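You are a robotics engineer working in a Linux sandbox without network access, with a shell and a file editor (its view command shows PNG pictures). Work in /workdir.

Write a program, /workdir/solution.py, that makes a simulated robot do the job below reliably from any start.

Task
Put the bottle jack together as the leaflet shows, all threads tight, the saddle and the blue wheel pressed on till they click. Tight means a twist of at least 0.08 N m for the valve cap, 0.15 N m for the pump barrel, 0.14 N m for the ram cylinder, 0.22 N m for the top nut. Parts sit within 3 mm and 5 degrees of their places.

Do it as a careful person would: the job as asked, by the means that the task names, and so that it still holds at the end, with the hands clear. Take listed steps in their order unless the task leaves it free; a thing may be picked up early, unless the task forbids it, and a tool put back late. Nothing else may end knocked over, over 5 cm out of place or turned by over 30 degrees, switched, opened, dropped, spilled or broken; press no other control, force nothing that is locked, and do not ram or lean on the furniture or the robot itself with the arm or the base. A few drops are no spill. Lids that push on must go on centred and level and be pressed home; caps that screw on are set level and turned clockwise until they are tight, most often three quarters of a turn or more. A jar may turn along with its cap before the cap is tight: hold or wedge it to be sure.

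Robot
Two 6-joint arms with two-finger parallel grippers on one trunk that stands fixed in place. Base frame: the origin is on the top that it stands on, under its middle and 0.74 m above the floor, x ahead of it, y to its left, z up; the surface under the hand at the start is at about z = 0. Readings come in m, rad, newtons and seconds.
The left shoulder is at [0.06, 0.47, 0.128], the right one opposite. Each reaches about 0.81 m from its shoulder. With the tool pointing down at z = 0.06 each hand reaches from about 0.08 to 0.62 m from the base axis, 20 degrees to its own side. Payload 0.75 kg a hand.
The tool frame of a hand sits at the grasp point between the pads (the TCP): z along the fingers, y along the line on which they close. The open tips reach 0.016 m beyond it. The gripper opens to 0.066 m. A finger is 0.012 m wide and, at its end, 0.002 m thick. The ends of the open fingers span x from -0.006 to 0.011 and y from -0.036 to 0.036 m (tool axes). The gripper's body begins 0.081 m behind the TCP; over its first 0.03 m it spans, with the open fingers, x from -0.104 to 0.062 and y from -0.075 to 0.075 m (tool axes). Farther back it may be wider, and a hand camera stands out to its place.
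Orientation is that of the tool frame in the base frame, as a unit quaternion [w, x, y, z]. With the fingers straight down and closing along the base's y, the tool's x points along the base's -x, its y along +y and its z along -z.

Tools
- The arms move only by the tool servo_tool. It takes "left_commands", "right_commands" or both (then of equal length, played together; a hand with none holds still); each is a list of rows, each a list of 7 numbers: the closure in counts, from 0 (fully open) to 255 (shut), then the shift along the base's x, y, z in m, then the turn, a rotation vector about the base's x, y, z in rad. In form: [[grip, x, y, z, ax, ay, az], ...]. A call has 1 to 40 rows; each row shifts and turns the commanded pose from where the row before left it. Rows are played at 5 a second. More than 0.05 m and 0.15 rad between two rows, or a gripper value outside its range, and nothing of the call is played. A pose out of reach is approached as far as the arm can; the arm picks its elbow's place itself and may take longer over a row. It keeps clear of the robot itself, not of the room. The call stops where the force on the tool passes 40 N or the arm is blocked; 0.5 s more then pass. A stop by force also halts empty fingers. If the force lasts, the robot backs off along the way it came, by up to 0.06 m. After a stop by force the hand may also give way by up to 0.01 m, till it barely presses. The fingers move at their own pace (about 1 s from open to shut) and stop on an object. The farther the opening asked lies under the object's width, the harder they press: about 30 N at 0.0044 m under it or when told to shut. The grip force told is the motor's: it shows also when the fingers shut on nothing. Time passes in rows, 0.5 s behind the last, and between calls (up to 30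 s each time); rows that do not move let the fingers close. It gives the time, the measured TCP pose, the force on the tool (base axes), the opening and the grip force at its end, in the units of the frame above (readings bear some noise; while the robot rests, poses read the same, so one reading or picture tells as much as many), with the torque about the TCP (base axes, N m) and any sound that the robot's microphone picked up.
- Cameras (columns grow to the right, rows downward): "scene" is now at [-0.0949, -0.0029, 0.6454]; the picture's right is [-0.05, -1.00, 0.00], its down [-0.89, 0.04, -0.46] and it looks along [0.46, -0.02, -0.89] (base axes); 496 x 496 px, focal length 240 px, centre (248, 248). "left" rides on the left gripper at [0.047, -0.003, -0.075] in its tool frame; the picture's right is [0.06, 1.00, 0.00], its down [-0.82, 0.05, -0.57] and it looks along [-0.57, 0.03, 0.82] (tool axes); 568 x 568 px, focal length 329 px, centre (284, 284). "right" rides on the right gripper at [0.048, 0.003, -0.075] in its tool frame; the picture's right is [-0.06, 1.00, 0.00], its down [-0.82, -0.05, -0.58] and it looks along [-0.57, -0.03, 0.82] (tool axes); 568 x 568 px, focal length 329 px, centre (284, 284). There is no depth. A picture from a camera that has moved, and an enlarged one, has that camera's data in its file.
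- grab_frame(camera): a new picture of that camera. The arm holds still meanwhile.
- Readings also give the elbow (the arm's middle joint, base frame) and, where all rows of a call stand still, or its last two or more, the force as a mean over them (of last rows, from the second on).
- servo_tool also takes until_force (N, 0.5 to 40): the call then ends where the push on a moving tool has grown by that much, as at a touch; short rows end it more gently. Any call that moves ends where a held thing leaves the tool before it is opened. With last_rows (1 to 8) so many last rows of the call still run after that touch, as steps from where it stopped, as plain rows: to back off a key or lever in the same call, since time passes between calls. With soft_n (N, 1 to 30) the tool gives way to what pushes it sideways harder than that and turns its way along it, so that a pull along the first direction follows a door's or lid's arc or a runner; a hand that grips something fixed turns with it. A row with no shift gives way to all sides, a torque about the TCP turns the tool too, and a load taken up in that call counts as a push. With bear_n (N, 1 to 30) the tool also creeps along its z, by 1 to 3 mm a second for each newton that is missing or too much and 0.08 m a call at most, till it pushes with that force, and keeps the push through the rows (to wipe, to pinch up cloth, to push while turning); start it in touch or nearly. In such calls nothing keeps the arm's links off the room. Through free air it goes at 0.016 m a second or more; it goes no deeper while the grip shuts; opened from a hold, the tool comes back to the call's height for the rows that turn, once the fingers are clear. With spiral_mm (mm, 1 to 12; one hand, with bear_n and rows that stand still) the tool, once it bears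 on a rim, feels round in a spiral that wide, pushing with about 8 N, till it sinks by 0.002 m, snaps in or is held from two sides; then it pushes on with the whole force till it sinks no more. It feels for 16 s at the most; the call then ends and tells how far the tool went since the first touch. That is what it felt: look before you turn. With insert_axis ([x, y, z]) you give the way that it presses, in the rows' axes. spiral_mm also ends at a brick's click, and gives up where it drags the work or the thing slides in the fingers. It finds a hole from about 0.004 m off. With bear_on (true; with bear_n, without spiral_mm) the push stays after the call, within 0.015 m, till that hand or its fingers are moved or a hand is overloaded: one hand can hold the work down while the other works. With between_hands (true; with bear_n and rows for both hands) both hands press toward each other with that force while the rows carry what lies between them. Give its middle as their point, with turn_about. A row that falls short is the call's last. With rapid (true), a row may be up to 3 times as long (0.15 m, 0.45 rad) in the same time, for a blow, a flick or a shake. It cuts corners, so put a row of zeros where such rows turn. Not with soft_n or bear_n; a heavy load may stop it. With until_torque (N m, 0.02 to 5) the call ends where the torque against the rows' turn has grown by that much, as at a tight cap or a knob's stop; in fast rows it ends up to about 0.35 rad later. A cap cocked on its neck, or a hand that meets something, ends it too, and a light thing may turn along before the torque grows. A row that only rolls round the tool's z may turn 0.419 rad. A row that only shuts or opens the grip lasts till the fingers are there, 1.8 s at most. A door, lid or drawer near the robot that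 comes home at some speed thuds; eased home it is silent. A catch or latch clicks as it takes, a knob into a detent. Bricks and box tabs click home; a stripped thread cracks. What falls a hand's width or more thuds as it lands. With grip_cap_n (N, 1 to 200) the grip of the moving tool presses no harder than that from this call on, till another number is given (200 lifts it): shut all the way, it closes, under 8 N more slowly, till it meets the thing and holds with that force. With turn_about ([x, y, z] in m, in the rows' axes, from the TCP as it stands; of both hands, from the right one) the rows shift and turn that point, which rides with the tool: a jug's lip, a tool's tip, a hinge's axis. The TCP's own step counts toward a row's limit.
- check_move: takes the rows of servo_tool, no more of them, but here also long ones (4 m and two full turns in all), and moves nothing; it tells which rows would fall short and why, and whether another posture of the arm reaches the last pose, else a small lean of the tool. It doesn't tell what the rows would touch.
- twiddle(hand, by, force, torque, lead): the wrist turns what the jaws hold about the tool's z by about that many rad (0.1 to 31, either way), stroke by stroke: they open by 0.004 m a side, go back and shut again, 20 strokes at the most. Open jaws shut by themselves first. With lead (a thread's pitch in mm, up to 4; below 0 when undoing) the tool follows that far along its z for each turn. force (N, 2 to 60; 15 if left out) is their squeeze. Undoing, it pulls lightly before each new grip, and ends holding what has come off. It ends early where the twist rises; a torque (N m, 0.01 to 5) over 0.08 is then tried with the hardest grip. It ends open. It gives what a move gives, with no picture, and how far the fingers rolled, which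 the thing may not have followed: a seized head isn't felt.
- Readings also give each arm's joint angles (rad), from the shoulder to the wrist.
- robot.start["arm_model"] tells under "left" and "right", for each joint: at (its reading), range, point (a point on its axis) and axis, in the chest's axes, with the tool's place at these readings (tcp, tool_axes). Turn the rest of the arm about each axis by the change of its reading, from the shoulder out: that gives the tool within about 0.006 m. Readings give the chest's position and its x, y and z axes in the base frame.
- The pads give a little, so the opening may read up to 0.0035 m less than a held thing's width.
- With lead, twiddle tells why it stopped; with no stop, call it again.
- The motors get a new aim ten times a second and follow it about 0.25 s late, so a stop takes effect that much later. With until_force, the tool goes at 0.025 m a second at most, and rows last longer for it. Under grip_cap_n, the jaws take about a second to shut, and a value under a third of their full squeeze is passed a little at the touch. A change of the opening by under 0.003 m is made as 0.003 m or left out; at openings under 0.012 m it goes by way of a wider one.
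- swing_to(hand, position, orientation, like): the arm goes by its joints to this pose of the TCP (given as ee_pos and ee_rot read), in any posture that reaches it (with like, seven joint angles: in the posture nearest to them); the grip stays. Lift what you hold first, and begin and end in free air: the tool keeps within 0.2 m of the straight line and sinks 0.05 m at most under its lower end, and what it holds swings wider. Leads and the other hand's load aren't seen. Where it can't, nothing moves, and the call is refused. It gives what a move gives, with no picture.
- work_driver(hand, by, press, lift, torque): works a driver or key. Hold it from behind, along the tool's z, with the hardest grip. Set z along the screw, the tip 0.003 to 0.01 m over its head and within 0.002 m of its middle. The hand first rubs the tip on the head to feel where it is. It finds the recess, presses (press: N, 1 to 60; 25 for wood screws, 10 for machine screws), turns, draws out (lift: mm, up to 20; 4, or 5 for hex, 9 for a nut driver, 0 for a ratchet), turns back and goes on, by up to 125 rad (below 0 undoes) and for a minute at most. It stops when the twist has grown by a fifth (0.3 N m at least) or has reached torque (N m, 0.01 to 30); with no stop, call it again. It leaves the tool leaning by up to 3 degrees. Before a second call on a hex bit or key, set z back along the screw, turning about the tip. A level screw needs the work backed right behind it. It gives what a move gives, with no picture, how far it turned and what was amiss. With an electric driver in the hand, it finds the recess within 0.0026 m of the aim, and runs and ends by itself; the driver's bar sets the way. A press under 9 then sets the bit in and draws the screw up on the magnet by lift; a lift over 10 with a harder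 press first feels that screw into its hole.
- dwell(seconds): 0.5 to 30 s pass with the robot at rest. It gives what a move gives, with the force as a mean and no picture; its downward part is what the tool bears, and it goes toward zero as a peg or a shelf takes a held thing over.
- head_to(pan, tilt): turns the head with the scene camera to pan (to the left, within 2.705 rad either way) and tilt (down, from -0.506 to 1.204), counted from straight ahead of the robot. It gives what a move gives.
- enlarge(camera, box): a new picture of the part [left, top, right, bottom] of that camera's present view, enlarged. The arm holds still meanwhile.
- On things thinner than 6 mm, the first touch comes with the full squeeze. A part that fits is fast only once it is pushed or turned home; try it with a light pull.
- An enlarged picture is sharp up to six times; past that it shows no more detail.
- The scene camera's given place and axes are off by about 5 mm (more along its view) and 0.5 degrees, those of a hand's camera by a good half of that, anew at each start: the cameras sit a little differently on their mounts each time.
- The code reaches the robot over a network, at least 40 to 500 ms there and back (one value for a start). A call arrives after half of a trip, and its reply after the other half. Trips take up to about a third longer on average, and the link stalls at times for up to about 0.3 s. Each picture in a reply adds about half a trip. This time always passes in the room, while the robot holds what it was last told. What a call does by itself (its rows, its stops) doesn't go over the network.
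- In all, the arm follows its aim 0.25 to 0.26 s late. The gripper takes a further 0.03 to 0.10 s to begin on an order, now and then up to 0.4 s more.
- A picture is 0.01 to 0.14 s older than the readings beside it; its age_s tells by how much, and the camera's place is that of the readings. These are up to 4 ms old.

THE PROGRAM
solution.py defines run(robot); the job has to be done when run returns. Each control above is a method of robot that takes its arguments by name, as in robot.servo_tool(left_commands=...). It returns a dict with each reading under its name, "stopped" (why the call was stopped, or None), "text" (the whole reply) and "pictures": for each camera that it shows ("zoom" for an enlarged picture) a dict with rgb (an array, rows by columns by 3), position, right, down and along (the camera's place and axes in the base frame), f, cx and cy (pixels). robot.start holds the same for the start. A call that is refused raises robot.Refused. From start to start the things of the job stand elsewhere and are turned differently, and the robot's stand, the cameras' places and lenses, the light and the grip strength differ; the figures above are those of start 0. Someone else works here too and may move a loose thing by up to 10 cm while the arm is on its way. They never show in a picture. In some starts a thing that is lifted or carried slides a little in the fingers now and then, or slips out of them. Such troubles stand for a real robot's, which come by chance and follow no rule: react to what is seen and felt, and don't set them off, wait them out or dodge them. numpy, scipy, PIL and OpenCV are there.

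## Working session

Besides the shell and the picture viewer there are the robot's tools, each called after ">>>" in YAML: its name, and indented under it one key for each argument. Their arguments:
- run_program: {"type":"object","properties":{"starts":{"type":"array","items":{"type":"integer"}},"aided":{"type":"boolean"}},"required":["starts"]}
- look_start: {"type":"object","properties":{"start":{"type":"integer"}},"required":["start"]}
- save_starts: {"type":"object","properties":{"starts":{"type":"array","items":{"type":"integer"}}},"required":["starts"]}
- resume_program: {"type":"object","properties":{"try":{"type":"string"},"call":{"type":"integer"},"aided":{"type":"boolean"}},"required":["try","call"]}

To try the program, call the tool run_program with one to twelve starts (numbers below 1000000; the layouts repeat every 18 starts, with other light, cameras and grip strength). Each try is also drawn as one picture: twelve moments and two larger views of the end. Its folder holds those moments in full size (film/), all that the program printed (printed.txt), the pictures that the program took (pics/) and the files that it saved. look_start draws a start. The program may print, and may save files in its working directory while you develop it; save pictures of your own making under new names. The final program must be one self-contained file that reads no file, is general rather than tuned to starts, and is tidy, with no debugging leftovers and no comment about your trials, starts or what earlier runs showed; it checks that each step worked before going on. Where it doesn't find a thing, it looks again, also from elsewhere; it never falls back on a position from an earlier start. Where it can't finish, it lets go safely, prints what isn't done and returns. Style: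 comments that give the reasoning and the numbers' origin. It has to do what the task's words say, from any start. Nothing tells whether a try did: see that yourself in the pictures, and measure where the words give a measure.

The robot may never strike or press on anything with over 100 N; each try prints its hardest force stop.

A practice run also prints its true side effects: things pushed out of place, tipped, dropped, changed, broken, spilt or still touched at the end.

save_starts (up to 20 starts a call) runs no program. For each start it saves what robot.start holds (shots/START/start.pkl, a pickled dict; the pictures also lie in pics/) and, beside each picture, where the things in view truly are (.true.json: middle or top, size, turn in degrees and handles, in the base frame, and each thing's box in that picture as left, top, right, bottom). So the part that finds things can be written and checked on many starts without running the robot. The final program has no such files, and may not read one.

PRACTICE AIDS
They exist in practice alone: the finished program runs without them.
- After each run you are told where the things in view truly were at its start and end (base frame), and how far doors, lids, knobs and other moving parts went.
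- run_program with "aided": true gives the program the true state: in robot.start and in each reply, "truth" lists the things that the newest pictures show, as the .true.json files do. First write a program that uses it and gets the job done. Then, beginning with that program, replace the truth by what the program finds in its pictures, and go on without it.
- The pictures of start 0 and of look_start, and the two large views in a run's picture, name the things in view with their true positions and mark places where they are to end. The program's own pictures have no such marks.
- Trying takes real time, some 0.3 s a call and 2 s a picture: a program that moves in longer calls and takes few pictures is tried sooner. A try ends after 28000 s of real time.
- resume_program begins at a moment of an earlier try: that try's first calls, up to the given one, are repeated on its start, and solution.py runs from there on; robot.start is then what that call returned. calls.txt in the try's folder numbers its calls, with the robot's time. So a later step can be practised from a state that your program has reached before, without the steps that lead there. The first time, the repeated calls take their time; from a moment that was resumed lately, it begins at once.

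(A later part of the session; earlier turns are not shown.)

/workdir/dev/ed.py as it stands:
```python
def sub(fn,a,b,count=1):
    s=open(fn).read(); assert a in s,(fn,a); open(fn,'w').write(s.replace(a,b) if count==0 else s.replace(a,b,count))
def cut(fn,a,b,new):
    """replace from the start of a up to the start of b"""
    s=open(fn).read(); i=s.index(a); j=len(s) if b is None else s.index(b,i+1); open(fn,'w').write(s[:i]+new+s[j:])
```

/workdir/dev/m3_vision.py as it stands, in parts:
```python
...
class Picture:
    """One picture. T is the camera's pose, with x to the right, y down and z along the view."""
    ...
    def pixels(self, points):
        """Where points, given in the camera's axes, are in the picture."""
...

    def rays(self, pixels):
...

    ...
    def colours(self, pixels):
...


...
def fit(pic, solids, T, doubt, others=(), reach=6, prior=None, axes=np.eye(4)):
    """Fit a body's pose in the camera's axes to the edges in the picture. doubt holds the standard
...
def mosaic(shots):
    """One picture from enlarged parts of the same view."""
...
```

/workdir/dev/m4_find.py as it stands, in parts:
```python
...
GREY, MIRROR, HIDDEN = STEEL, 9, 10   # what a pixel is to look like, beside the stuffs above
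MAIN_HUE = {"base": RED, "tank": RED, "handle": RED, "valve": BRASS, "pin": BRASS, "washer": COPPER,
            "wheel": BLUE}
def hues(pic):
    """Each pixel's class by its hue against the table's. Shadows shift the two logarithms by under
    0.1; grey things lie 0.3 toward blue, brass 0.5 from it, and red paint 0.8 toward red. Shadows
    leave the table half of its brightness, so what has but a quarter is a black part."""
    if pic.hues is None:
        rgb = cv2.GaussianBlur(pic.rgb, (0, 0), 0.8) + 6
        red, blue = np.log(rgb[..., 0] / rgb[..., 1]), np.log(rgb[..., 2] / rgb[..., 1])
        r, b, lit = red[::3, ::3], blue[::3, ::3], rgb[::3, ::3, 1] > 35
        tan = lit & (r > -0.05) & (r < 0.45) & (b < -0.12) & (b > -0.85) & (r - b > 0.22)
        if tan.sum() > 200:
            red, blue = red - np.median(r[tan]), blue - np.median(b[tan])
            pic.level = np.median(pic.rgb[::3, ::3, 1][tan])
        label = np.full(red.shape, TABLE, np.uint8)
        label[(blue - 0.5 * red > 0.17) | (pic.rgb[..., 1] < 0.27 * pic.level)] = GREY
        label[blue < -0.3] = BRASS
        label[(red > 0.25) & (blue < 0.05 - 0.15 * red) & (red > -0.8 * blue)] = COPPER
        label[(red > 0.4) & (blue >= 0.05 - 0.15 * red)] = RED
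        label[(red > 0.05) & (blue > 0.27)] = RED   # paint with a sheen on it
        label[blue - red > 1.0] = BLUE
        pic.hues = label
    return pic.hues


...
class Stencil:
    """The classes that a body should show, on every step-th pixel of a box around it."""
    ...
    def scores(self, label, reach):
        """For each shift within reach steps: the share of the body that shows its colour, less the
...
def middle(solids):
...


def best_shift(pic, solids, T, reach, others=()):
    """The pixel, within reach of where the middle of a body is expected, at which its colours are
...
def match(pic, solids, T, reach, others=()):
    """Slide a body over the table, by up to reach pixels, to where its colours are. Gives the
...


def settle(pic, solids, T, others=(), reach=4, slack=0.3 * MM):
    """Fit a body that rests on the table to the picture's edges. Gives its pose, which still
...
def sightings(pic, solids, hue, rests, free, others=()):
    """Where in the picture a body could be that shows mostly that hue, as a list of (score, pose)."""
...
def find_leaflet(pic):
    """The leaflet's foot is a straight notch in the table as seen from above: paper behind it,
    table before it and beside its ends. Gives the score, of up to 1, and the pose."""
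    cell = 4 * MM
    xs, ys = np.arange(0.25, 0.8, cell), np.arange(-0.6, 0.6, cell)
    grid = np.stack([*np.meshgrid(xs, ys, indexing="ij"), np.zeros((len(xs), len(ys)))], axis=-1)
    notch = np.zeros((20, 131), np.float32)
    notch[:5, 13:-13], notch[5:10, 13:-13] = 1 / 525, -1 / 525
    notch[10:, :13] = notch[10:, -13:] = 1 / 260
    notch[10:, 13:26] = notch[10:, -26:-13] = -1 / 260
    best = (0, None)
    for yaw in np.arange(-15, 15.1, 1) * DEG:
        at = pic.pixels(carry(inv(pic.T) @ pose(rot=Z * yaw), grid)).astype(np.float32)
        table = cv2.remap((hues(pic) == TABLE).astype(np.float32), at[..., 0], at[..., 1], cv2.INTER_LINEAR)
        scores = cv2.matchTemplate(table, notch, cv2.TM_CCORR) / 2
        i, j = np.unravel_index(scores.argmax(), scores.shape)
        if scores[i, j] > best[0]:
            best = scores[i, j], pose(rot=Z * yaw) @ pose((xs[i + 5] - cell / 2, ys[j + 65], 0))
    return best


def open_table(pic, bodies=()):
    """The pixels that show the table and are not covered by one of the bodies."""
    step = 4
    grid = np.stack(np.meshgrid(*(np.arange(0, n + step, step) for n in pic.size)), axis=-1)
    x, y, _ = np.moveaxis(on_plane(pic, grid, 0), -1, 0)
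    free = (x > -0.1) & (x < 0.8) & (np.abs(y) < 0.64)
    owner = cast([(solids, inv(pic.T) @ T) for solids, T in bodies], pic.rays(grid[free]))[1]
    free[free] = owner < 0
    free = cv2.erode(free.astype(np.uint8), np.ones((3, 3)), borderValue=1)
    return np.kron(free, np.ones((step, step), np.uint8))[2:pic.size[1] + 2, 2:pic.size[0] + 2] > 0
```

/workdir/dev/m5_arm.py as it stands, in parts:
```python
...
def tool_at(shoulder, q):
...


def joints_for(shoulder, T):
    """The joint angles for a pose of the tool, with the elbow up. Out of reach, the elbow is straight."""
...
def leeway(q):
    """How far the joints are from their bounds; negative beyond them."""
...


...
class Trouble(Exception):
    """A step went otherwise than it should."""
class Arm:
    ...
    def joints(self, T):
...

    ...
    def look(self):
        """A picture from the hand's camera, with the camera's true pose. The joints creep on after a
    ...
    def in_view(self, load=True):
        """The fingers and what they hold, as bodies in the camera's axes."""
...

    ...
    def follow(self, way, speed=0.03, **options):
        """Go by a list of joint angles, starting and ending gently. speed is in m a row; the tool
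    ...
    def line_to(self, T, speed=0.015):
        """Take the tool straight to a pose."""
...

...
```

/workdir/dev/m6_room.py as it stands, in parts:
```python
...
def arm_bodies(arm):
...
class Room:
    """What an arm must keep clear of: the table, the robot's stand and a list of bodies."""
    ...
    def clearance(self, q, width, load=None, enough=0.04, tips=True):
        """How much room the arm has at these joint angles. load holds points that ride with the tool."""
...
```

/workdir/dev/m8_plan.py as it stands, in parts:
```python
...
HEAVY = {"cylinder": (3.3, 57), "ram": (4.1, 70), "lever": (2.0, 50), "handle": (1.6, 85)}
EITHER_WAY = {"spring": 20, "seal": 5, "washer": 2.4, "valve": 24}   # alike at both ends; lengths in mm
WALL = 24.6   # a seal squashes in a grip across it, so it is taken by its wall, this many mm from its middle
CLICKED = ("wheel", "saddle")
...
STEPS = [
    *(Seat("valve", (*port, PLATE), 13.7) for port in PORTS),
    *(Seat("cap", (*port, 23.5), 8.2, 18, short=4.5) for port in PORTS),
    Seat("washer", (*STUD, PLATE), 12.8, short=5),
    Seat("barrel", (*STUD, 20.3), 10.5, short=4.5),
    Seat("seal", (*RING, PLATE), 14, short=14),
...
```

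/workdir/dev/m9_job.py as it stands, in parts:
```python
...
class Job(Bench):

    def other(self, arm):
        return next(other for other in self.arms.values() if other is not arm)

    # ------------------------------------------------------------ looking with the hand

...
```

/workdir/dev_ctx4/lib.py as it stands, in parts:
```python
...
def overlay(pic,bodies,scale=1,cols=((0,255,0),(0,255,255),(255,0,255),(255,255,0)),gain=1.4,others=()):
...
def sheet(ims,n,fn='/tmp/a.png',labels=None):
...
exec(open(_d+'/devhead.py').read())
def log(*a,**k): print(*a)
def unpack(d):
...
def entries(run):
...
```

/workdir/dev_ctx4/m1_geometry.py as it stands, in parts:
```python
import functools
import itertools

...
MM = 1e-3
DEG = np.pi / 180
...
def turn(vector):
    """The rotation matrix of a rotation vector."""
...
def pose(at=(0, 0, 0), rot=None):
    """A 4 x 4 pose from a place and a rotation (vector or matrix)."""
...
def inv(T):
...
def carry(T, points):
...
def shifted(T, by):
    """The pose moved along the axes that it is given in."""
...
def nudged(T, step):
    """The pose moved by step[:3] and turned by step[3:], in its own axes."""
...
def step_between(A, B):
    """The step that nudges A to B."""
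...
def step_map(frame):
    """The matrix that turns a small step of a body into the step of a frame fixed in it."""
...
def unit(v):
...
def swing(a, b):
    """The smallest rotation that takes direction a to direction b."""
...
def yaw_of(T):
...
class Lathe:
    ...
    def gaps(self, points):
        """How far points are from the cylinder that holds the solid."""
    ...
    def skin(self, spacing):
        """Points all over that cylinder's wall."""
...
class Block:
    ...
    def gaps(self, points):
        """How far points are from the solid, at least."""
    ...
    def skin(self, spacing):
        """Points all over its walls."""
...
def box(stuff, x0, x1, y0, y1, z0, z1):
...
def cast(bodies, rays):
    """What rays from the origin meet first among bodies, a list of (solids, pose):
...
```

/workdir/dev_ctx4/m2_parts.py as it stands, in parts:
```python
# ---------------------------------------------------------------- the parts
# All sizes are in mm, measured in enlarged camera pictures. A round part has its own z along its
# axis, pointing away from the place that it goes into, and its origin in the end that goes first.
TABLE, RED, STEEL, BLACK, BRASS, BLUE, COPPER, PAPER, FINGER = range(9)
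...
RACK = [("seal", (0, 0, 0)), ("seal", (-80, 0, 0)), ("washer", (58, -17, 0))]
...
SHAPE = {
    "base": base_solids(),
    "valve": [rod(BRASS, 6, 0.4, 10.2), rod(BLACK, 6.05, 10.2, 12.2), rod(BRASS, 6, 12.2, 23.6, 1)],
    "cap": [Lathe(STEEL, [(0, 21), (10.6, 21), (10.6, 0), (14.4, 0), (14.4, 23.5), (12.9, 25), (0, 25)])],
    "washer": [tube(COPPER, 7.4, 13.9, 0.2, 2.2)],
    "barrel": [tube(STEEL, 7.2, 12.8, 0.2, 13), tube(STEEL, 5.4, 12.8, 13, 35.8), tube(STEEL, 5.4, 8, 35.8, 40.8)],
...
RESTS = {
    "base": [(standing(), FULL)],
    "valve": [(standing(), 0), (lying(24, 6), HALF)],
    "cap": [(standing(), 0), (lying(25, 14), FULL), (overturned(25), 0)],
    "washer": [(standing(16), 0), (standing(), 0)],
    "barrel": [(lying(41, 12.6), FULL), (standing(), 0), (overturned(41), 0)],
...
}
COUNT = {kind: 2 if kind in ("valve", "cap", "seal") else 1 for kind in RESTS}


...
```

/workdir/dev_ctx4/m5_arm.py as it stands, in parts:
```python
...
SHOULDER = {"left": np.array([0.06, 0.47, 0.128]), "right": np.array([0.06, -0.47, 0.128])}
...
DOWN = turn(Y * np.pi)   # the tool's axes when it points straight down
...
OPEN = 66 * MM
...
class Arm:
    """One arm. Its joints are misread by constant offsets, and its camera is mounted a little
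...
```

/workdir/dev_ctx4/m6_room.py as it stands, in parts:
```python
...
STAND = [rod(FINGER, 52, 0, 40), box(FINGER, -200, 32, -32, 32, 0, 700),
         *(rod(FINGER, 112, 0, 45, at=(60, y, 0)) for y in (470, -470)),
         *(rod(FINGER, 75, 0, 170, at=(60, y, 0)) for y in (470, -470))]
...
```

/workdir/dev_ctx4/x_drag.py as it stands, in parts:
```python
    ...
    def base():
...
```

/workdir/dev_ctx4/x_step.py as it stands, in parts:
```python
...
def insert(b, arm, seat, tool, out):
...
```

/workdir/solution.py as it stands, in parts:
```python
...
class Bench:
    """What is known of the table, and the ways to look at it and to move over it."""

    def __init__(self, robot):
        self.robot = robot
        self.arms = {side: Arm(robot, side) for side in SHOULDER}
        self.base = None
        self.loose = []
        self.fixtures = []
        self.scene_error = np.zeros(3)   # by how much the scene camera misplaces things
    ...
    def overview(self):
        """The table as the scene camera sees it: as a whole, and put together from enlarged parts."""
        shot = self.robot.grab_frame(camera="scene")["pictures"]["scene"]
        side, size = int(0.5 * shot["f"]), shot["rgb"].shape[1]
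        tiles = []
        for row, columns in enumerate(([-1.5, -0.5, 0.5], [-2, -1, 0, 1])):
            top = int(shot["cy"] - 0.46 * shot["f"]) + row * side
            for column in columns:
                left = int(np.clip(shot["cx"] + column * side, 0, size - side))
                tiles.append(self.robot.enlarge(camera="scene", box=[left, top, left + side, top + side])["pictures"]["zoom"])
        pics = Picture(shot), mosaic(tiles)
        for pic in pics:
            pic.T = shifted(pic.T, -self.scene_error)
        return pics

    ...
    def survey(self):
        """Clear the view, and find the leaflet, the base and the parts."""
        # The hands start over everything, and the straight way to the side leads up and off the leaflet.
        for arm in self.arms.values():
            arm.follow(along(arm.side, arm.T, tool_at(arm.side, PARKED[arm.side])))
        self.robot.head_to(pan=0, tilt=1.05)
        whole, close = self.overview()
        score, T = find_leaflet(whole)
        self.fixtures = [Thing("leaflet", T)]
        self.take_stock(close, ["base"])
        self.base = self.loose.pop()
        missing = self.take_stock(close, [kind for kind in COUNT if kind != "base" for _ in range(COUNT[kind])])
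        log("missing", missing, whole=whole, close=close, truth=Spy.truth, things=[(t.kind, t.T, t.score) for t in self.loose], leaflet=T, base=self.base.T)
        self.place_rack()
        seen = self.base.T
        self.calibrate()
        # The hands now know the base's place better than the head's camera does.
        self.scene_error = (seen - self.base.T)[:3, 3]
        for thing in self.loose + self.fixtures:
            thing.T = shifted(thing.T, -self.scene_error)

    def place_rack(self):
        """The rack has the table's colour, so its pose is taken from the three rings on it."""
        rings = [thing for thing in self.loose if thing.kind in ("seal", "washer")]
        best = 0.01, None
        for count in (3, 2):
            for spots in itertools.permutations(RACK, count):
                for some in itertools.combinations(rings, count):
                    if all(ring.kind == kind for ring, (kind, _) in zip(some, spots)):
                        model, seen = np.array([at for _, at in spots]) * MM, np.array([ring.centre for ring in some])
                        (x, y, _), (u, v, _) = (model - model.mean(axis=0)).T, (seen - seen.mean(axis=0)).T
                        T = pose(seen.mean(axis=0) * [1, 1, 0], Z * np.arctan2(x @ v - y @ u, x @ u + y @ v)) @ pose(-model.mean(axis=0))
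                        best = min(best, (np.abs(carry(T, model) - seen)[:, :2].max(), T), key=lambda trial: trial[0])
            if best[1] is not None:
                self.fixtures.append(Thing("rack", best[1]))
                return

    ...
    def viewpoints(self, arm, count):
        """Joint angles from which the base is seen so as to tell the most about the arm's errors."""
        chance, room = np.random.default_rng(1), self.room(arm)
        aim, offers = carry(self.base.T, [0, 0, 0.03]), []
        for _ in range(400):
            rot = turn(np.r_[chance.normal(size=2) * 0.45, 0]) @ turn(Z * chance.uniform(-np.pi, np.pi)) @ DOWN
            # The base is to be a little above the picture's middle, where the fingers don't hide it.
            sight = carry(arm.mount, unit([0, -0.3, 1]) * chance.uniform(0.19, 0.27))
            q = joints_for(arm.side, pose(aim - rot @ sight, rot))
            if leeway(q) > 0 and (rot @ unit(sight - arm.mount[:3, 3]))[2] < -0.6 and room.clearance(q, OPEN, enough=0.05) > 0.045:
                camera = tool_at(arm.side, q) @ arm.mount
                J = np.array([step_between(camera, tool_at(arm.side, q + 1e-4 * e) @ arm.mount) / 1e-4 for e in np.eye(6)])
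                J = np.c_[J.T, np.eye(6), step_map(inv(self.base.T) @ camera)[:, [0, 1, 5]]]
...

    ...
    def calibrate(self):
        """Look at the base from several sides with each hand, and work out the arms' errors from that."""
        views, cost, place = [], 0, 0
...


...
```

```bash
cd /workdir/dev && export OMP_NUM_THREADS=1 && cat > m7_bench.py <<'F'


# ---------------------------------------------------------------- the bench and what is on it

class Thing:
    def __init__(self, kind, T):
        self.kind, self.T = kind, T
        self.fitted = []   # the solids of the parts that have been put on it
        self.either_way = kind in EITHER_WAY

    @property
    def solids(self):
        return SHAPE[self.kind] + self.fitted

    @property
    def body(self):
        return self.solids, self.T

    @property
    def centre(self):
        return carry(self.T, middle(SHAPE[self.kind]))

    def overlaps(self, other):
        points = carry(inv(other.T) @ self.T, np.vstack([skin_of(self.kind), middle(SHAPE[self.kind])]))
        return min(solid.gaps(points).min() for solid in SHAPE[other.kind]) < -1.5 * MM


@functools.lru_cache(None)
def skin_of(kind):
    return np.vstack([solid.skin(8 * MM) for solid in SHAPE[kind]])


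def seen_by(pic, bodies):
    return [(solids, inv(pic.T) @ T) for solids, T in bodies]


def upright(T):
    """The pose on the table that is nearest to T."""
    return pose([*T[:2, 3], 0], Z * yaw_of(T))


# Where a hand waits: outside the scene camera's view of the table.
PARKED = {side: joints_for(T, pose((0.25, T[1, 3], 0.28), DOWN)) for side, T in SHOULDER.items()}
# How far these are apt to be off, as the task gives it: the six joints, the camera's place and turn,
# and the shoulder's place and tilt.
ARM_DOUBT = np.array([2 * DEG] * 6 + [2.5 * MM] * 3 + [0.35 * DEG] * 3 + [2.5 * MM] * 3 + [0.45 * DEG] * 2)


def with_errors(arm, errors):
    """The joints' offsets, the camera's mount and the shoulder's pose for such a list of errors."""
    return errors[:6], nudged(arm.told_mount, errors[6:12]), nudged(SHOULDER[arm.side], [*errors[12:], 0])


def camera_at(arm, read, errors):
    offsets, mount, shoulder = with_errors(arm, errors)
    return tool_at(shoulder, read + offsets) @ mount


class Bench:
    """What is known of the table, and the ways to look at it and to move over it."""

    def __init__(self, robot):
        self.robot = robot
        self.arms = {side: Arm(robot, side) for side in SHOULDER}
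        self.base = Thing("base", None)
        self.loose = []
        self.fixtures = []
        self.to_fit = list(STEPS)
        self.scene_error = np.zeros(3)   # by how much the scene camera misplaces things
        self.last_seen = None            # where the part was that went missing last

    def other(self, arm):
        return next(other for other in self.arms.values() if other is not arm)

    def bodies(self, without=()):
        return [thing.body for thing in [self.base, *self.loose, *self.fixtures] if thing.T is not None and thing not in without]

    def robot_bodies(self):
        return [(STAND, np.eye(4))] + [body for arm in self.arms.values() for body in arm_bodies(arm)]

    def missing(self):
        """The kinds of the parts that are still to be fitted and are not known to be anywhere."""
        wanted = collections.Counter(seat.kind for seat in self.to_fit)
        wanted.subtract(thing.kind for thing in self.loose + [arm.load[0] for arm in self.arms.values() if arm.load])
        return list(wanted.elements())

    def room(self, arm, without=()):
        bodies = self.bodies(without) + arm_bodies(self.other(arm))
        # The head makes out the ram by its top alone, and can't before the leaflet or the wall.
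        if "ram" in self.missing():
            bodies.append(([box(FINGER, -130, 300, -700, 700, 0, 140)], self.fixtures[0].T))
        return Room(arm, bodies)

    def travel(self, arm, q, margin=0.025):
        """Bring an arm through free air to these joint angles; the less room there is, the slower."""
        load = carry(arm.load[1], skin_of(arm.load[0].kind)) if arm.load else None
        room = self.room(arm)
        for share, speed in ((1, 0.03), (0.5, 0.02), (0.25, 0.012)):
            way = room.way(arm.q, q, arm.width, load, margin * share)
            if way is not None:
                return arm.follow(way, speed)
        raise Trouble("there is no free way for the %s arm" % arm.side)

    def park(self, *arms):
        for arm in arms:
            if np.abs(arm.q - PARKED[arm.side]).max() > 0.15:
                self.travel(arm, PARKED[arm.side])

    def views_of(self, arm, aim, near, far):
        """Joint angles from which the hand looks down at a point from so far, with the line of sight."""
        chance = np.random.default_rng(1)
        for _ in range(400):
            rot = turn(np.r_[chance.normal(size=2) * 0.45, 0]) @ turn(Z * chance.uniform(-np.pi, np.pi)) @ DOWN
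            # The point is to be a little above the picture's middle, where the fingers don't hide it.
            point = carry(arm.mount, unit([0, -0.3, 1]) * chance.uniform(near, far))
            q, sight = arm.joints(pose(aim - rot @ point, rot)), rot @ unit(point - arm.mount[:3, 3])
            if leeway(q) > 0 and sight[2] < -0.6:
                yield q, sight

    def go_and_look(self, arm, aim, far, along=-Z):
        """A picture of a point by that hand, taken as nearly along a direction as can be, or None."""
        self.park(self.other(arm))
        room = self.room(arm)
        for q, _ in sorted(self.views_of(arm, aim, far, far + 0.04),
                           key=lambda view: np.linalg.norm(view[1] - along) + 0.08 * np.abs(view[0] - arm.q).sum()):
            if room.clearance(q, OPEN) > 0.025:
                self.travel(arm, q)
                return arm.look()
        return None

    def nearer_arm(self, point):
        return self.arms["left" if point[1] > 0 else "right"]

    # ------------------------------------------------------------ finding things

    def overview(self):
        """The table as the scene camera sees it: as a whole, and put together from enlarged parts."""
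        shot = self.robot.grab_frame(camera="scene")["pictures"]["scene"]
        side, size = int(0.5 * shot["f"]), shot["rgb"].shape[1]
        tiles = []
        for row, columns in enumerate(([-1.5, -0.5, 0.5], [-2, -1, 0, 1])):
            top = int(shot["cy"] - 0.46 * shot["f"]) + row * side
            for column in columns:
                left = int(np.clip(shot["cx"] + column * side, 0, size - side))
                tiles.append(self.robot.enlarge(camera="scene", box=[left, top, left + side, top + side])["pictures"]["zoom"])
        pics = Picture(shot), mosaic(tiles)
        for pic in pics:
            pic.T = shifted(pic.T, -self.scene_error)
        return pics

    def take_stock(self, pic, any_rest):
        """Add to the loose things those of the missing ones that the picture shows."""
        known = self.bodies()
        free = open_table(pic, self.robot_bodies() + known)
        found = [(score, Thing(kind, T)) for kind in sorted(set(self.missing()))
                 for score, T in sightings(pic, SHAPE[kind], MAIN_HUE.get(kind, GREY), RESTS[kind][:None if any_rest else 1],
                                           free, seen_by(pic, known))]
        for score, thing in sorted(found, key=lambda sighting: -sighting[0]):
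            if score > 0.66 and thing.kind in self.missing() and not any(thing.overlaps(t) or t.overlaps(thing) for t in self.loose):
                self.loose.append(thing)
                thing.score = score  # DEV
        log("stock", self.missing(), pic=pic, things=[(t.kind, t.T, getattr(t, "score", 0)) for t in self.loose], base=self.base.T)

    def find_base(self, pic):
        free = open_table(pic, self.robot_bodies() + [self.fixtures[0].body])
        found = sightings(pic, self.base.solids, RED, RESTS["base"], free)
        log("base found", [round(score, 2) for score, _ in found[:3]])
        if not found or found[0][0] < 0.55:
            raise Trouble("the base is not to be seen")
        self.base.T = found[0][1]

    def survey(self):
        """Clear the view, find the leaflet, the base and the parts, and learn the arms' errors."""
        # The hands start over everything, and the straight way to the side leads up and off the leaflet.
        for arm in self.arms.values():
            arm.line_to(tool_at(arm.shoulder, PARKED[arm.side]), speed=0.03)
        for pan, tilt in ((0, 1.05), (0.15, 1.0), (-0.15, 1.1)):
            self.robot.head_to(pan=pan, tilt=tilt)
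            whole, close = self.overview()
            self.fixtures = [Thing("leaflet", find_leaflet(whole))]
            with contextlib.suppress(Trouble):
                self.find_base(close)
                break
        else:
            raise Trouble("the base is not to be seen")
        self.take_stock(close, any_rest=False)
        self.place_rack()
        seen = self.base.T
        self.calibrate()
        # The hands now know the base's place better than the head's camera does. More than
        # that camera can be off by means that the base has been moved meanwhile.
        if np.linalg.norm((seen - self.base.T)[:3, 3]) < 0.02:
            self.scene_error = (seen - self.base.T)[:3, 3]
        for thing in self.loose + self.fixtures:
            thing.T = shifted(thing.T, -self.scene_error)
        self.search(any_rest=False)

    def still_there(self, pic, thing):
        """Whether the picture shows a thing at its place, give or take the camera's error, or can't tell."""
        others = seen_by(pic, self.robot_bodies() + self.bodies(without=[thing]))
        points = carry(inv(pic.T) @ thing.T, skin_of(thing.kind))
        hidden = cast(others, unit(points))[0] < np.linalg.norm(points, axis=1)
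        if np.mean(hidden | (pic.colours(pic.pixels(points)[None])[0].max(axis=1) == 0)) > 0.4:
            return True
        T = match(pic, thing.solids, thing.T, 0.015 * pic.f / points[:, 2].mean(), others)[1]
        return settle(pic, thing.solids, T, others, reach=8)[1] > 0.6

    def refresh(self):
        """Look the table over again, for whatever has been moved or has fallen."""
        self.park(*self.arms.values())
        pic = self.overview()[1]
        base_stays = self.still_there(pic, self.base)
        gone = [thing for thing in self.loose if not self.still_there(pic, thing)]
        log("refresh", base_stays, [thing.kind for thing in gone])
        self.loose = [thing for thing in self.loose if thing not in gone]
        if not base_stays:
            self.find_base(pic)
        self.take_stock(pic, any_rest=True)
        self.search(any_rest=True)
        self.measure_base()

    def search(self, any_rest):
        """Look over the table with the hands for what is missing, nearest to where it was last."""
        spots = [np.array([x, y, 0]) for y in (0.37, 0.13, -0.13, -0.37) for x in (0.48, 0.3, 0.12)]
        if self.last_seen is not None:
            spots.sort(key=lambda spot: np.linalg.norm(spot - self.last_seen))
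        for spot in spots:
            pic = self.go_and_look(self.nearer_arm(spot), spot, 0.3) if self.missing() else None
            if pic is not None:
                self.take_stock(pic, any_rest)
        self.place_rack()

    def place_rack(self):
        """The rack has the table's colour, so its pose is taken from the three rings on it."""
        rings = [thing for thing in self.loose if thing.kind in ("seal", "washer") and thing.T[2, 3] > 0.01]
        for count in (3, 2) if len(self.fixtures) == 1 else ():
            trials = []
            for spots, some in itertools.product(itertools.permutations(RACK, count), itertools.combinations(rings, count)):
                if all(ring.kind == kind for ring, (kind, _) in zip(some, spots)):
                    model, seen = np.array([at for _, at in spots]) * MM, np.array([ring.centre for ring in some])
                    (x, y, _), (u, v, _) = (model - model.mean(axis=0)).T, (seen - seen.mean(axis=0)).T
                    T = pose(seen.mean(axis=0) * [1, 1, 0], Z * np.arctan2(x @ v - y @ u, x @ u + y @ v)) @ pose(-model.mean(axis=0))
                    trials.append((np.abs(carry(T, model) - seen)[:, :2].max(), T))
            miss, T = min(trials, key=lambda trial: trial[0], default=(np.inf, None))
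            if miss < 0.01:
                return self.fixtures.append(Thing("rack", T))

    # ------------------------------------------------------------ the base, and the arms' errors

    def base_in(self, pic, arm):
        """The base's pose in the camera's axes and how sure that is, when it may be centimetres
        and several degrees from where it is thought to be."""
        solids, best = self.base.solids, (0, None, None)
        others = seen_by(pic, self.bodies(without=[self.base])) + arm.in_view()
        for roll in (0, -5 * DEG, 5 * DEG):
            T = inv(pic.T) @ self.base.T
            sight = unit(carry(T, middle(solids)))
            T = pose(rot=sight * roll) @ T
            T = pose(rot=swing(sight, pic.rays(best_shift(pic, solids, T, 0.25 * pic.f, others)[1]))) @ T
            for reach in (20, 10, 5):
                T, share, info = fit(pic, solids, T, [0.015] * 3 + [0.1] * 3, others, reach)
            if share > best[0]:
                best = share, T, info
            if share > 0.6:
                break
        return best

    def measure_base(self):
        """Take the base's place anew from a look by the nearer hand."""
        arm = self.nearer_arm(self.base.centre)
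        pic = self.go_and_look(arm, self.base.centre, 0.25)
        share, seen, _ = self.base_in(pic, arm) if pic else (0, None, None)
        log("measure base", share, share and step_between(self.base.T, pic.T @ seen) * ([1e3] * 3 + [1 / DEG] * 3))
        if share > 0.4:
            self.base.T = upright(pic.T @ seen)

    def telling_views(self, arm, count):
        """Joint angles from which the base is seen so as to tell the most about the arm's errors."""
        room, offers = self.room(arm), []
        for far in (0.27, 0.34):
            for q, _ in self.views_of(arm, carry(self.base.T, [0, 0, 0.03]), far - 0.08, far) if len(offers) < 2 * count else ():
                if room.clearance(q, OPEN, enough=0.05) > 0.045:
                    camera = camera_at(arm, q, 0 * ARM_DOUBT)
                    J = np.array([step_between(camera, camera_at(arm, q, 1e-4 * e)) / 1e-4 for e in np.eye(len(ARM_DOUBT))])
                    J = np.c_[J.T, step_map(inv(self.base.T) @ camera)[:, [0, 1, 5]]]
                    offers.append((q, J.T @ np.diag(1 / np.square([0.5 * MM] * 3 + [0.003] * 3)) @ J))
        known, chosen = np.diag(1 / np.r_[ARM_DOUBT, [0.02] * 3] ** 2), []
        for _ in range(min(count, len(offers))):
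            q, info = offers.pop(int(np.argmax([np.linalg.slogdet(known + info)[1] for _, info in offers])))
            known, chosen = known + info, chosen + [q]
        return sorted(chosen, key=lambda q: q[5])

    def solve_arms(self, views):
        """The arms' errors and the base's poses that explain the views, and what is left unexplained. A view
        is (arm, angles as read, the base in the camera's axes, weights, number of the base's place)."""
        guess, size = self.base.T, 2 * len(ARM_DOUBT)
        doubt = np.r_[ARM_DOUBT, ARM_DOUBT, [0.1, 0.1, 1] * (views[-1][4] + 1)]

        def unpack(x):
            x = x * doubt
            return (dict(zip(self.arms.values(), x[:size].reshape(2, -1))),
                    [nudged(guess, [dx, dy, 0, 0, 0, yaw]) for dx, dy, yaw in x[size:].reshape(-1, 3)])

        def misses(x):
            errors, bases = unpack(x)
            return np.concatenate([weights @ step_between(seen, inv(camera_at(arm, read, errors[arm])) @ bases[place])
                                   for arm, read, seen, weights, place in views] + [x])

        result = least_squares(misses, np.zeros(len(doubt)), method="lm", ftol=1e-4)
        return *unpack(result.x), 2 * result.cost

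    def calibrate(self):
        """Look at the base from several sides with each hand, and work out the arms' errors from that."""
        views, cost, place = [], 0, 0
        for arm in self.arms.values():
            for q in self.telling_views(arm, 7):
                self.travel(arm, q, margin=0.045)
                pic = arm.look()
                share, seen, info = self.base_in(pic, arm)
                log("view", arm.side, share, q, pic=pic, seen=seen)
                if share < 0.5:
                    self.park(arm)
                    self.find_base(self.overview()[1])
                    continue
                # The joints' readings have steps of 1.5 mrad, which bounds what a view can tell.
                floor = step_map(inv(seen)) @ np.diag([0.3 * MM] * 3 + [0.0012] * 3)
                weights = np.linalg.cholesky(np.linalg.inv(np.linalg.inv(info) + floor @ floor.T)).T
                result = self.solve_arms(views + [(arm, arm.read, seen, weights, place)])
                if result[2] > cost + 80:   # far more than the six numbers of a view may add: the base was moved
                    place += 1
                    result = self.solve_arms(views + [(arm, arm.read, seen, weights, place)])
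                views.append((arm, arm.read, seen, weights, place))
                errors, bases, cost = result
                self.base.T = bases[-1]
                for each in self.arms.values():
                    each.offsets, each.mount, each.shoulder = with_errors(each, errors[each])
                log("  cost", cost, place, arm.offsets / DEG, errors[arm][6:] * 1e3, self.base.T[:2, 3] * 1e3, yaw_of(self.base.T) / DEG)
            self.park(arm)
            if sum(view[0] is arm for view in views) < 4:
                raise Trouble("the %s hand does not see the base well" % arm.side)
F
python3 - <<'F'
from ed import *
sub('m1_geometry.py','import functools\n','import collections\nimport contextlib\nimport functools\n')
f='m4_find.py'
sub(f,"before it and beside its ends. Gives the score, of up to 1, and the pose.","before it and beside its ends.")
sub(f,"    best = (0, None)\n","    best = (-np.inf, None)\n")
sub(f,"pose((xs[i + 5] - cell / 2, ys[j + 65], 0))\n    return best\n","pose((xs[i + 5] - cell / 2, ys[j + 65], 0))\n    return best[1]\n")
sub(f,'''    return np.kron(free, np.ones((step, step), np.uint8))[2:pic.size[1] + 2, 2:pic.size[0] + 2] > 0''',
'''    free = np.kron(free, np.ones((step, step), np.uint8))[2:pic.size[1] + 2, 2:pic.size[0] + 2] > 0
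    return free & (cv2.erode(pic.rgb.max(axis=2), np.ones((7, 7))) > 0)   # a mosaic has empty corners''')
sub('m8_plan.py','''EITHER_WAY = {"spring": 20, "seal": 5, "washer": 2.4, "valve": 24}   # alike at both ends; lengths in mm\n''','')
sub('m2_parts.py','''COUNT = {kind: 2 if kind in ("valve", "cap", "seal") else 1 for kind in RESTS}\n''','''# The parts whose ends look alike, with their lengths.
EITHER_WAY = {"spring": 20, "seal": 5, "washer": 2.4, "valve": 24, "cylinder": 115}\n''')
sub('m9_job.py','''    def other(self, arm):
        return next(other for other in self.arms.values() if other is not arm)

''','')
F
cat > t_sv5.py <<'F'
from lib import *
NAMES={'jack base':'base','check valve':'valve','valve cap':'cap','copper washer':'washer','pump barrel':'barrel','tank seal':'seal','ram cylinder':'cylinder','jack ram':'ram','oil tank':'tank','top nut':'nut','jack saddle':'saddle','return spring':'spring','pump plunger':'plunger','pump lever':'lever','pivot pin':'pin','jack handle':'handle'}
class R: start=pickle.load(open(f'../shots/3/start.pkl','rb'))
def log(*a,**k): pass
for d in sorted(glob.glob('../runs/040_*'))[int(sys.argv[1])::2]:
    E=entries(os.path.basename(d)); e=E[0]; b=Bench(R); t0=time.time()
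    for a in b.arms.values(): a.read=PARKED[a.side]
    b.fixtures=[Thing('leaflet',find_leaflet(e['whole']))]; b.find_base(e['close']); b.take_stock(e['close'],len(sys.argv)>2); b.place_rack()
    bad=[]
    for t in E[-1]['truth'][1:]:
        k=NAMES.get(t['name'],'wheel'); c=[np.linalg.norm((x.centre-t['centre'])[:2])*1e3 for x in b.loose if x.kind==k]
        if c and min(c)>18: bad.append(k)
    odd=[t.kind for t in b.loose if abs(t.T[2,2]-RESTS[t.kind][0][0][2,2])>.1 or abs(t.T[2,3]-RESTS[t.kind][0][0][2,3])>.003]
    print(d[-2:],round(time.time()-t0),'missing',b.missing(),'bad',bad,'odd',odd,'low',[(t.kind,round(float(t.score),2)) for t in b.loose if t.score<.78],'gone',[t.kind for t in b.loose+[b.base] if not b.still_there(e['close'],t)],len(b.fixtures),flush=True)
F
python3 t_sv5.py 0 & python3 t_sv5.py 1; wait
```

```text
base found [np.float64(0.91)]
stock ['ram']
22 9 missing ['ram'] bad [] odd [] low [('spring', 0.78)] gone [] 2
base found [np.float64(0.83), np.float64(0.61)]
stock []
20 10 missing [] bad [] odd [] low [('tank', 0.73)] gone [] 2
base found [np.float64(0.95), np.float64(0.65)]
stock []
23 9 missing [] bad [] odd [] low [('seal', 0.78)] gone [] 2
base found [np.float64(0.9)]
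stock []
24 10 missing [] bad [] odd [] low [] gone [] 2
base found [np.float64(0.74), np.float64(0.51)]
stock []
26 9 missing [] bad ['cap'] odd [] low [('pin', 0.77), ('barrel', 0.73), ('handle', 0.71), ('cap', 0.7)] gone [] 2
base found [np.float64(0.82), np.float64(0.55)]
stock []
27 10 missing [] bad [] odd [] low [('wheel', 0.76)] gone [] 2
base found [np.float64(0.93), np.float64(0.65)]
stock []
28 10 missing [] bad [] odd [] low [('pin', 0.74), ('seal', 0.72)] gone [] 2
base found [np.float64(0.89), np.float64(0.53)]
stock []
29 10 missing [] bad [] odd [] low [('tank', 0.74)] gone [] 2
base found [np.float64(0.87), np.float64(0.59)]
stock []
31 9 missing [] bad [] odd [] low [('handle', 0.74), ('spring', 0.73), ('barrel', 0.66)] gone [] 2
base found [np.float64(0.88)]
stock []
33 9 missing [] bad [] odd [] low [('pin', 0.74)] gone [] 2
base found [np.float64(0.91), np.float64(0.62)]
stock []
34 9 missing [] bad [] odd [] low [('pin', 0.74)] gone [] 2
base found [np.float64(0.81)]
stock ['handle']
35 10 missing ['handle'] bad [] odd [] low [('tank', 0.67)] gone [] 2
```

```bash
cd /workdir/dev && export OMP_NUM_THREADS=1 && sed -i 's/^def log(\*a,\*\*k): print(\*a)/def log(*a,**k):\n    if os.environ.get("V"): print(*a)/' lib.py && cat > t_hue.py <<'F'
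from lib import *
COL=np.array([[200,170,110],[255,0,0],[90,90,255],[0,0,0],[255,255,0],[0,255,255],[255,128,0]],np.uint8)
ims=[]
for s in sys.argv[1:]:
    e=entries('040_start'+s)[0]; pic=e['close']; H=hues(pic); print(pic.level)
    ims+=[cv2.resize(x[100:900,300:1700],None,fx=.6,fy=.6,interpolation=cv2.INTER_AREA) for x in (np.clip(pic.rgb*1.3,0,255).astype(np.uint8),COL[H])]
sheet(ims,2)
F
python3 t_hue.py 26 31 35
```

```text
106.46947
102.551765
96.23871
```

View /tmp/a.png

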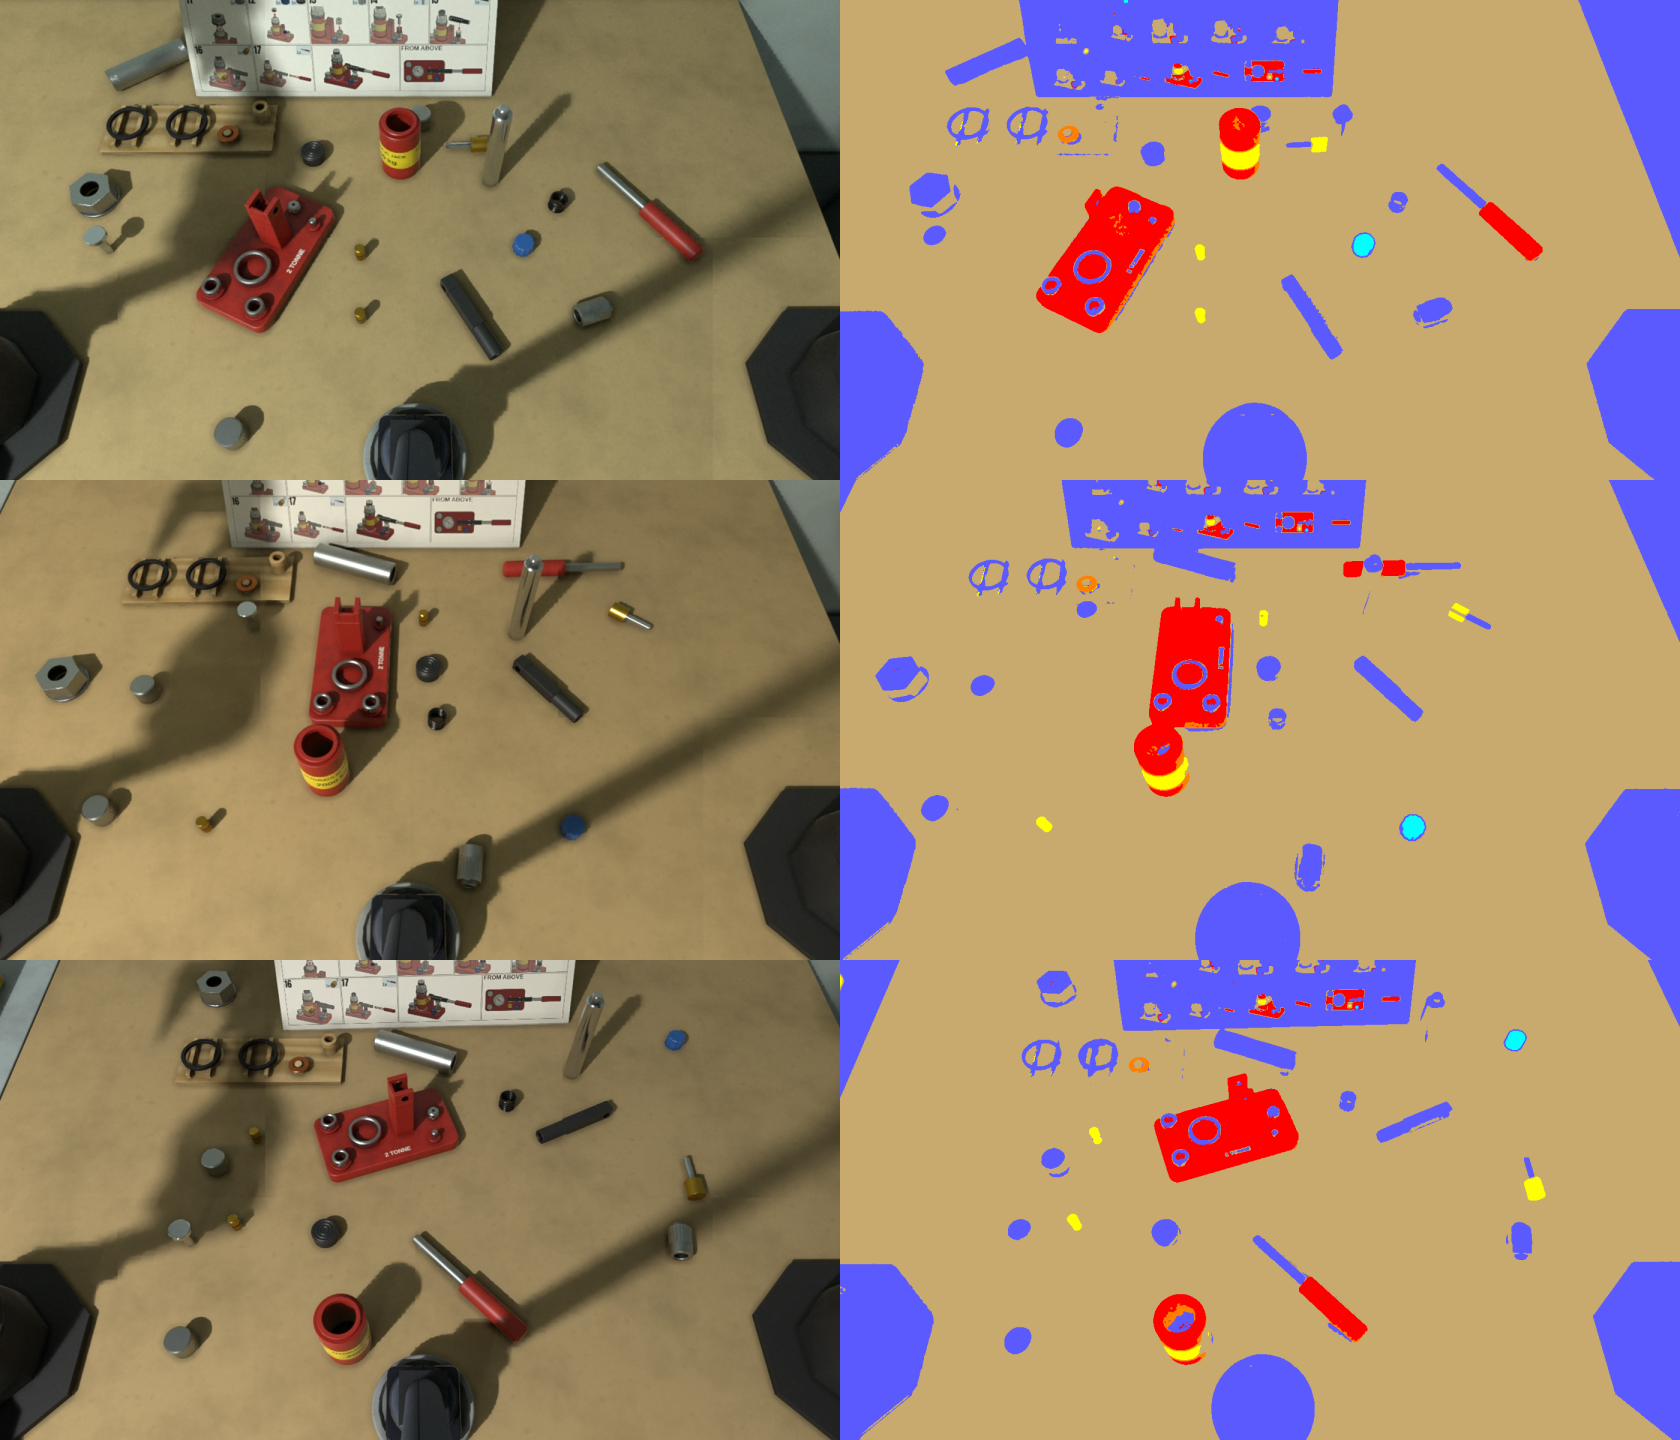

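```bash
cd /workdir/dev && export OMP_NUM_THREADS=1 && sed -i 's/pic.rgb\[..., 1\] < 0.27 \* pic.level/pic.rgb[..., 1] < 0.2 * pic.level/; s/so what has but a quarter is a black part/so what has but a fifth is a black part/' m4_find.py && cat > /tmp/t.py <<'F'
import sys; sys.path.insert(0,'/workdir/dev')
from lib import *
ims=[];L=[]
for s,k in (('35','handle'),('26','handle'),('35','tank'),('20','tank'),('26','cap'),('34','pin'),('31','barrel'),('31','spring')):
    e=entries('040_start'+s)[0]; pic=e['close']
    free=open_table(pic,[(STAND,np.eye(4)),(SHAPE['base'],e['base']),(SHAPE['leaflet'],e['leaflet'])])
    F=sightings(pic,SHAPE[k],MAIN_HUE.get(k,GREY),RESTS[k][:1],free)
    print(s,k,[(round(float(a),2),T[:2,3].round(2).tolist()) for a,T in F[:5]])
    sc,T=F[1 if k=='cap' else 0]; Tc=inv(pic.T)@T
    print('   colour',Stencil(pic,SHAPE[k],Tc).scores(hues(pic),0)[0,0])
    c=pic.pixels(carry(Tc,middle(SHAPE[k]))).astype(int)*2; im=overlay(pic,[(SHAPE[k],Tc)],scale=2,gain=1.6); ims.append(im[c[1]-220:c[1]+220,c[0]-220:c[0]+220]); L.append(s+k)
sheet(ims,4,labels=L)
F
python3 /tmp/t.py
```

```text
35 handle [(0.64, [0.19, 0.01])]
   colour 0.76164865
26 handle [(0.72, [0.36, -0.24])]
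   colour 0.8705267
35 tank [(0.67, [0.08, 0.07])]
   colour 0.62741935
20 tank [(0.73, [0.26, 0.22])]
   colour 0.73953015
26 cap [(0.86, [0.02, 0.19]), (0.7, [0.43, -0.12]), (0.7, [0.43, -0.01]), (0.63, [0.15, -0.19]), (0.59, [0.5, 0.42])]
   colour 0.88825744
34 pin [(0.75, [0.07, -0.37]), (0.63, [0.16, -0.37]), (0.49, [0.41, 0.51]), (0.44, [0.46, 0.46]), (0.42, [0.38, 0.42])]
   colour 0.6766009
31 barrel [(0.78, [0.08, -0.07]), (0.78, [0.08, -0.07]), (0.76, [0.05, -0.06]), (0.67, [0.46, -0.16]), (0.66, [0.05, -0.06])]
   colour 0.92087954
31 spring [(0.68, [0.24, -0.03]), (0.55, [0.31, -0.02]), (0.41, [0.32, -0.14]), (0.32, [0.48, 0.03]), (0.31, [0.49, -0.17])]
   colour 0.5405227
```

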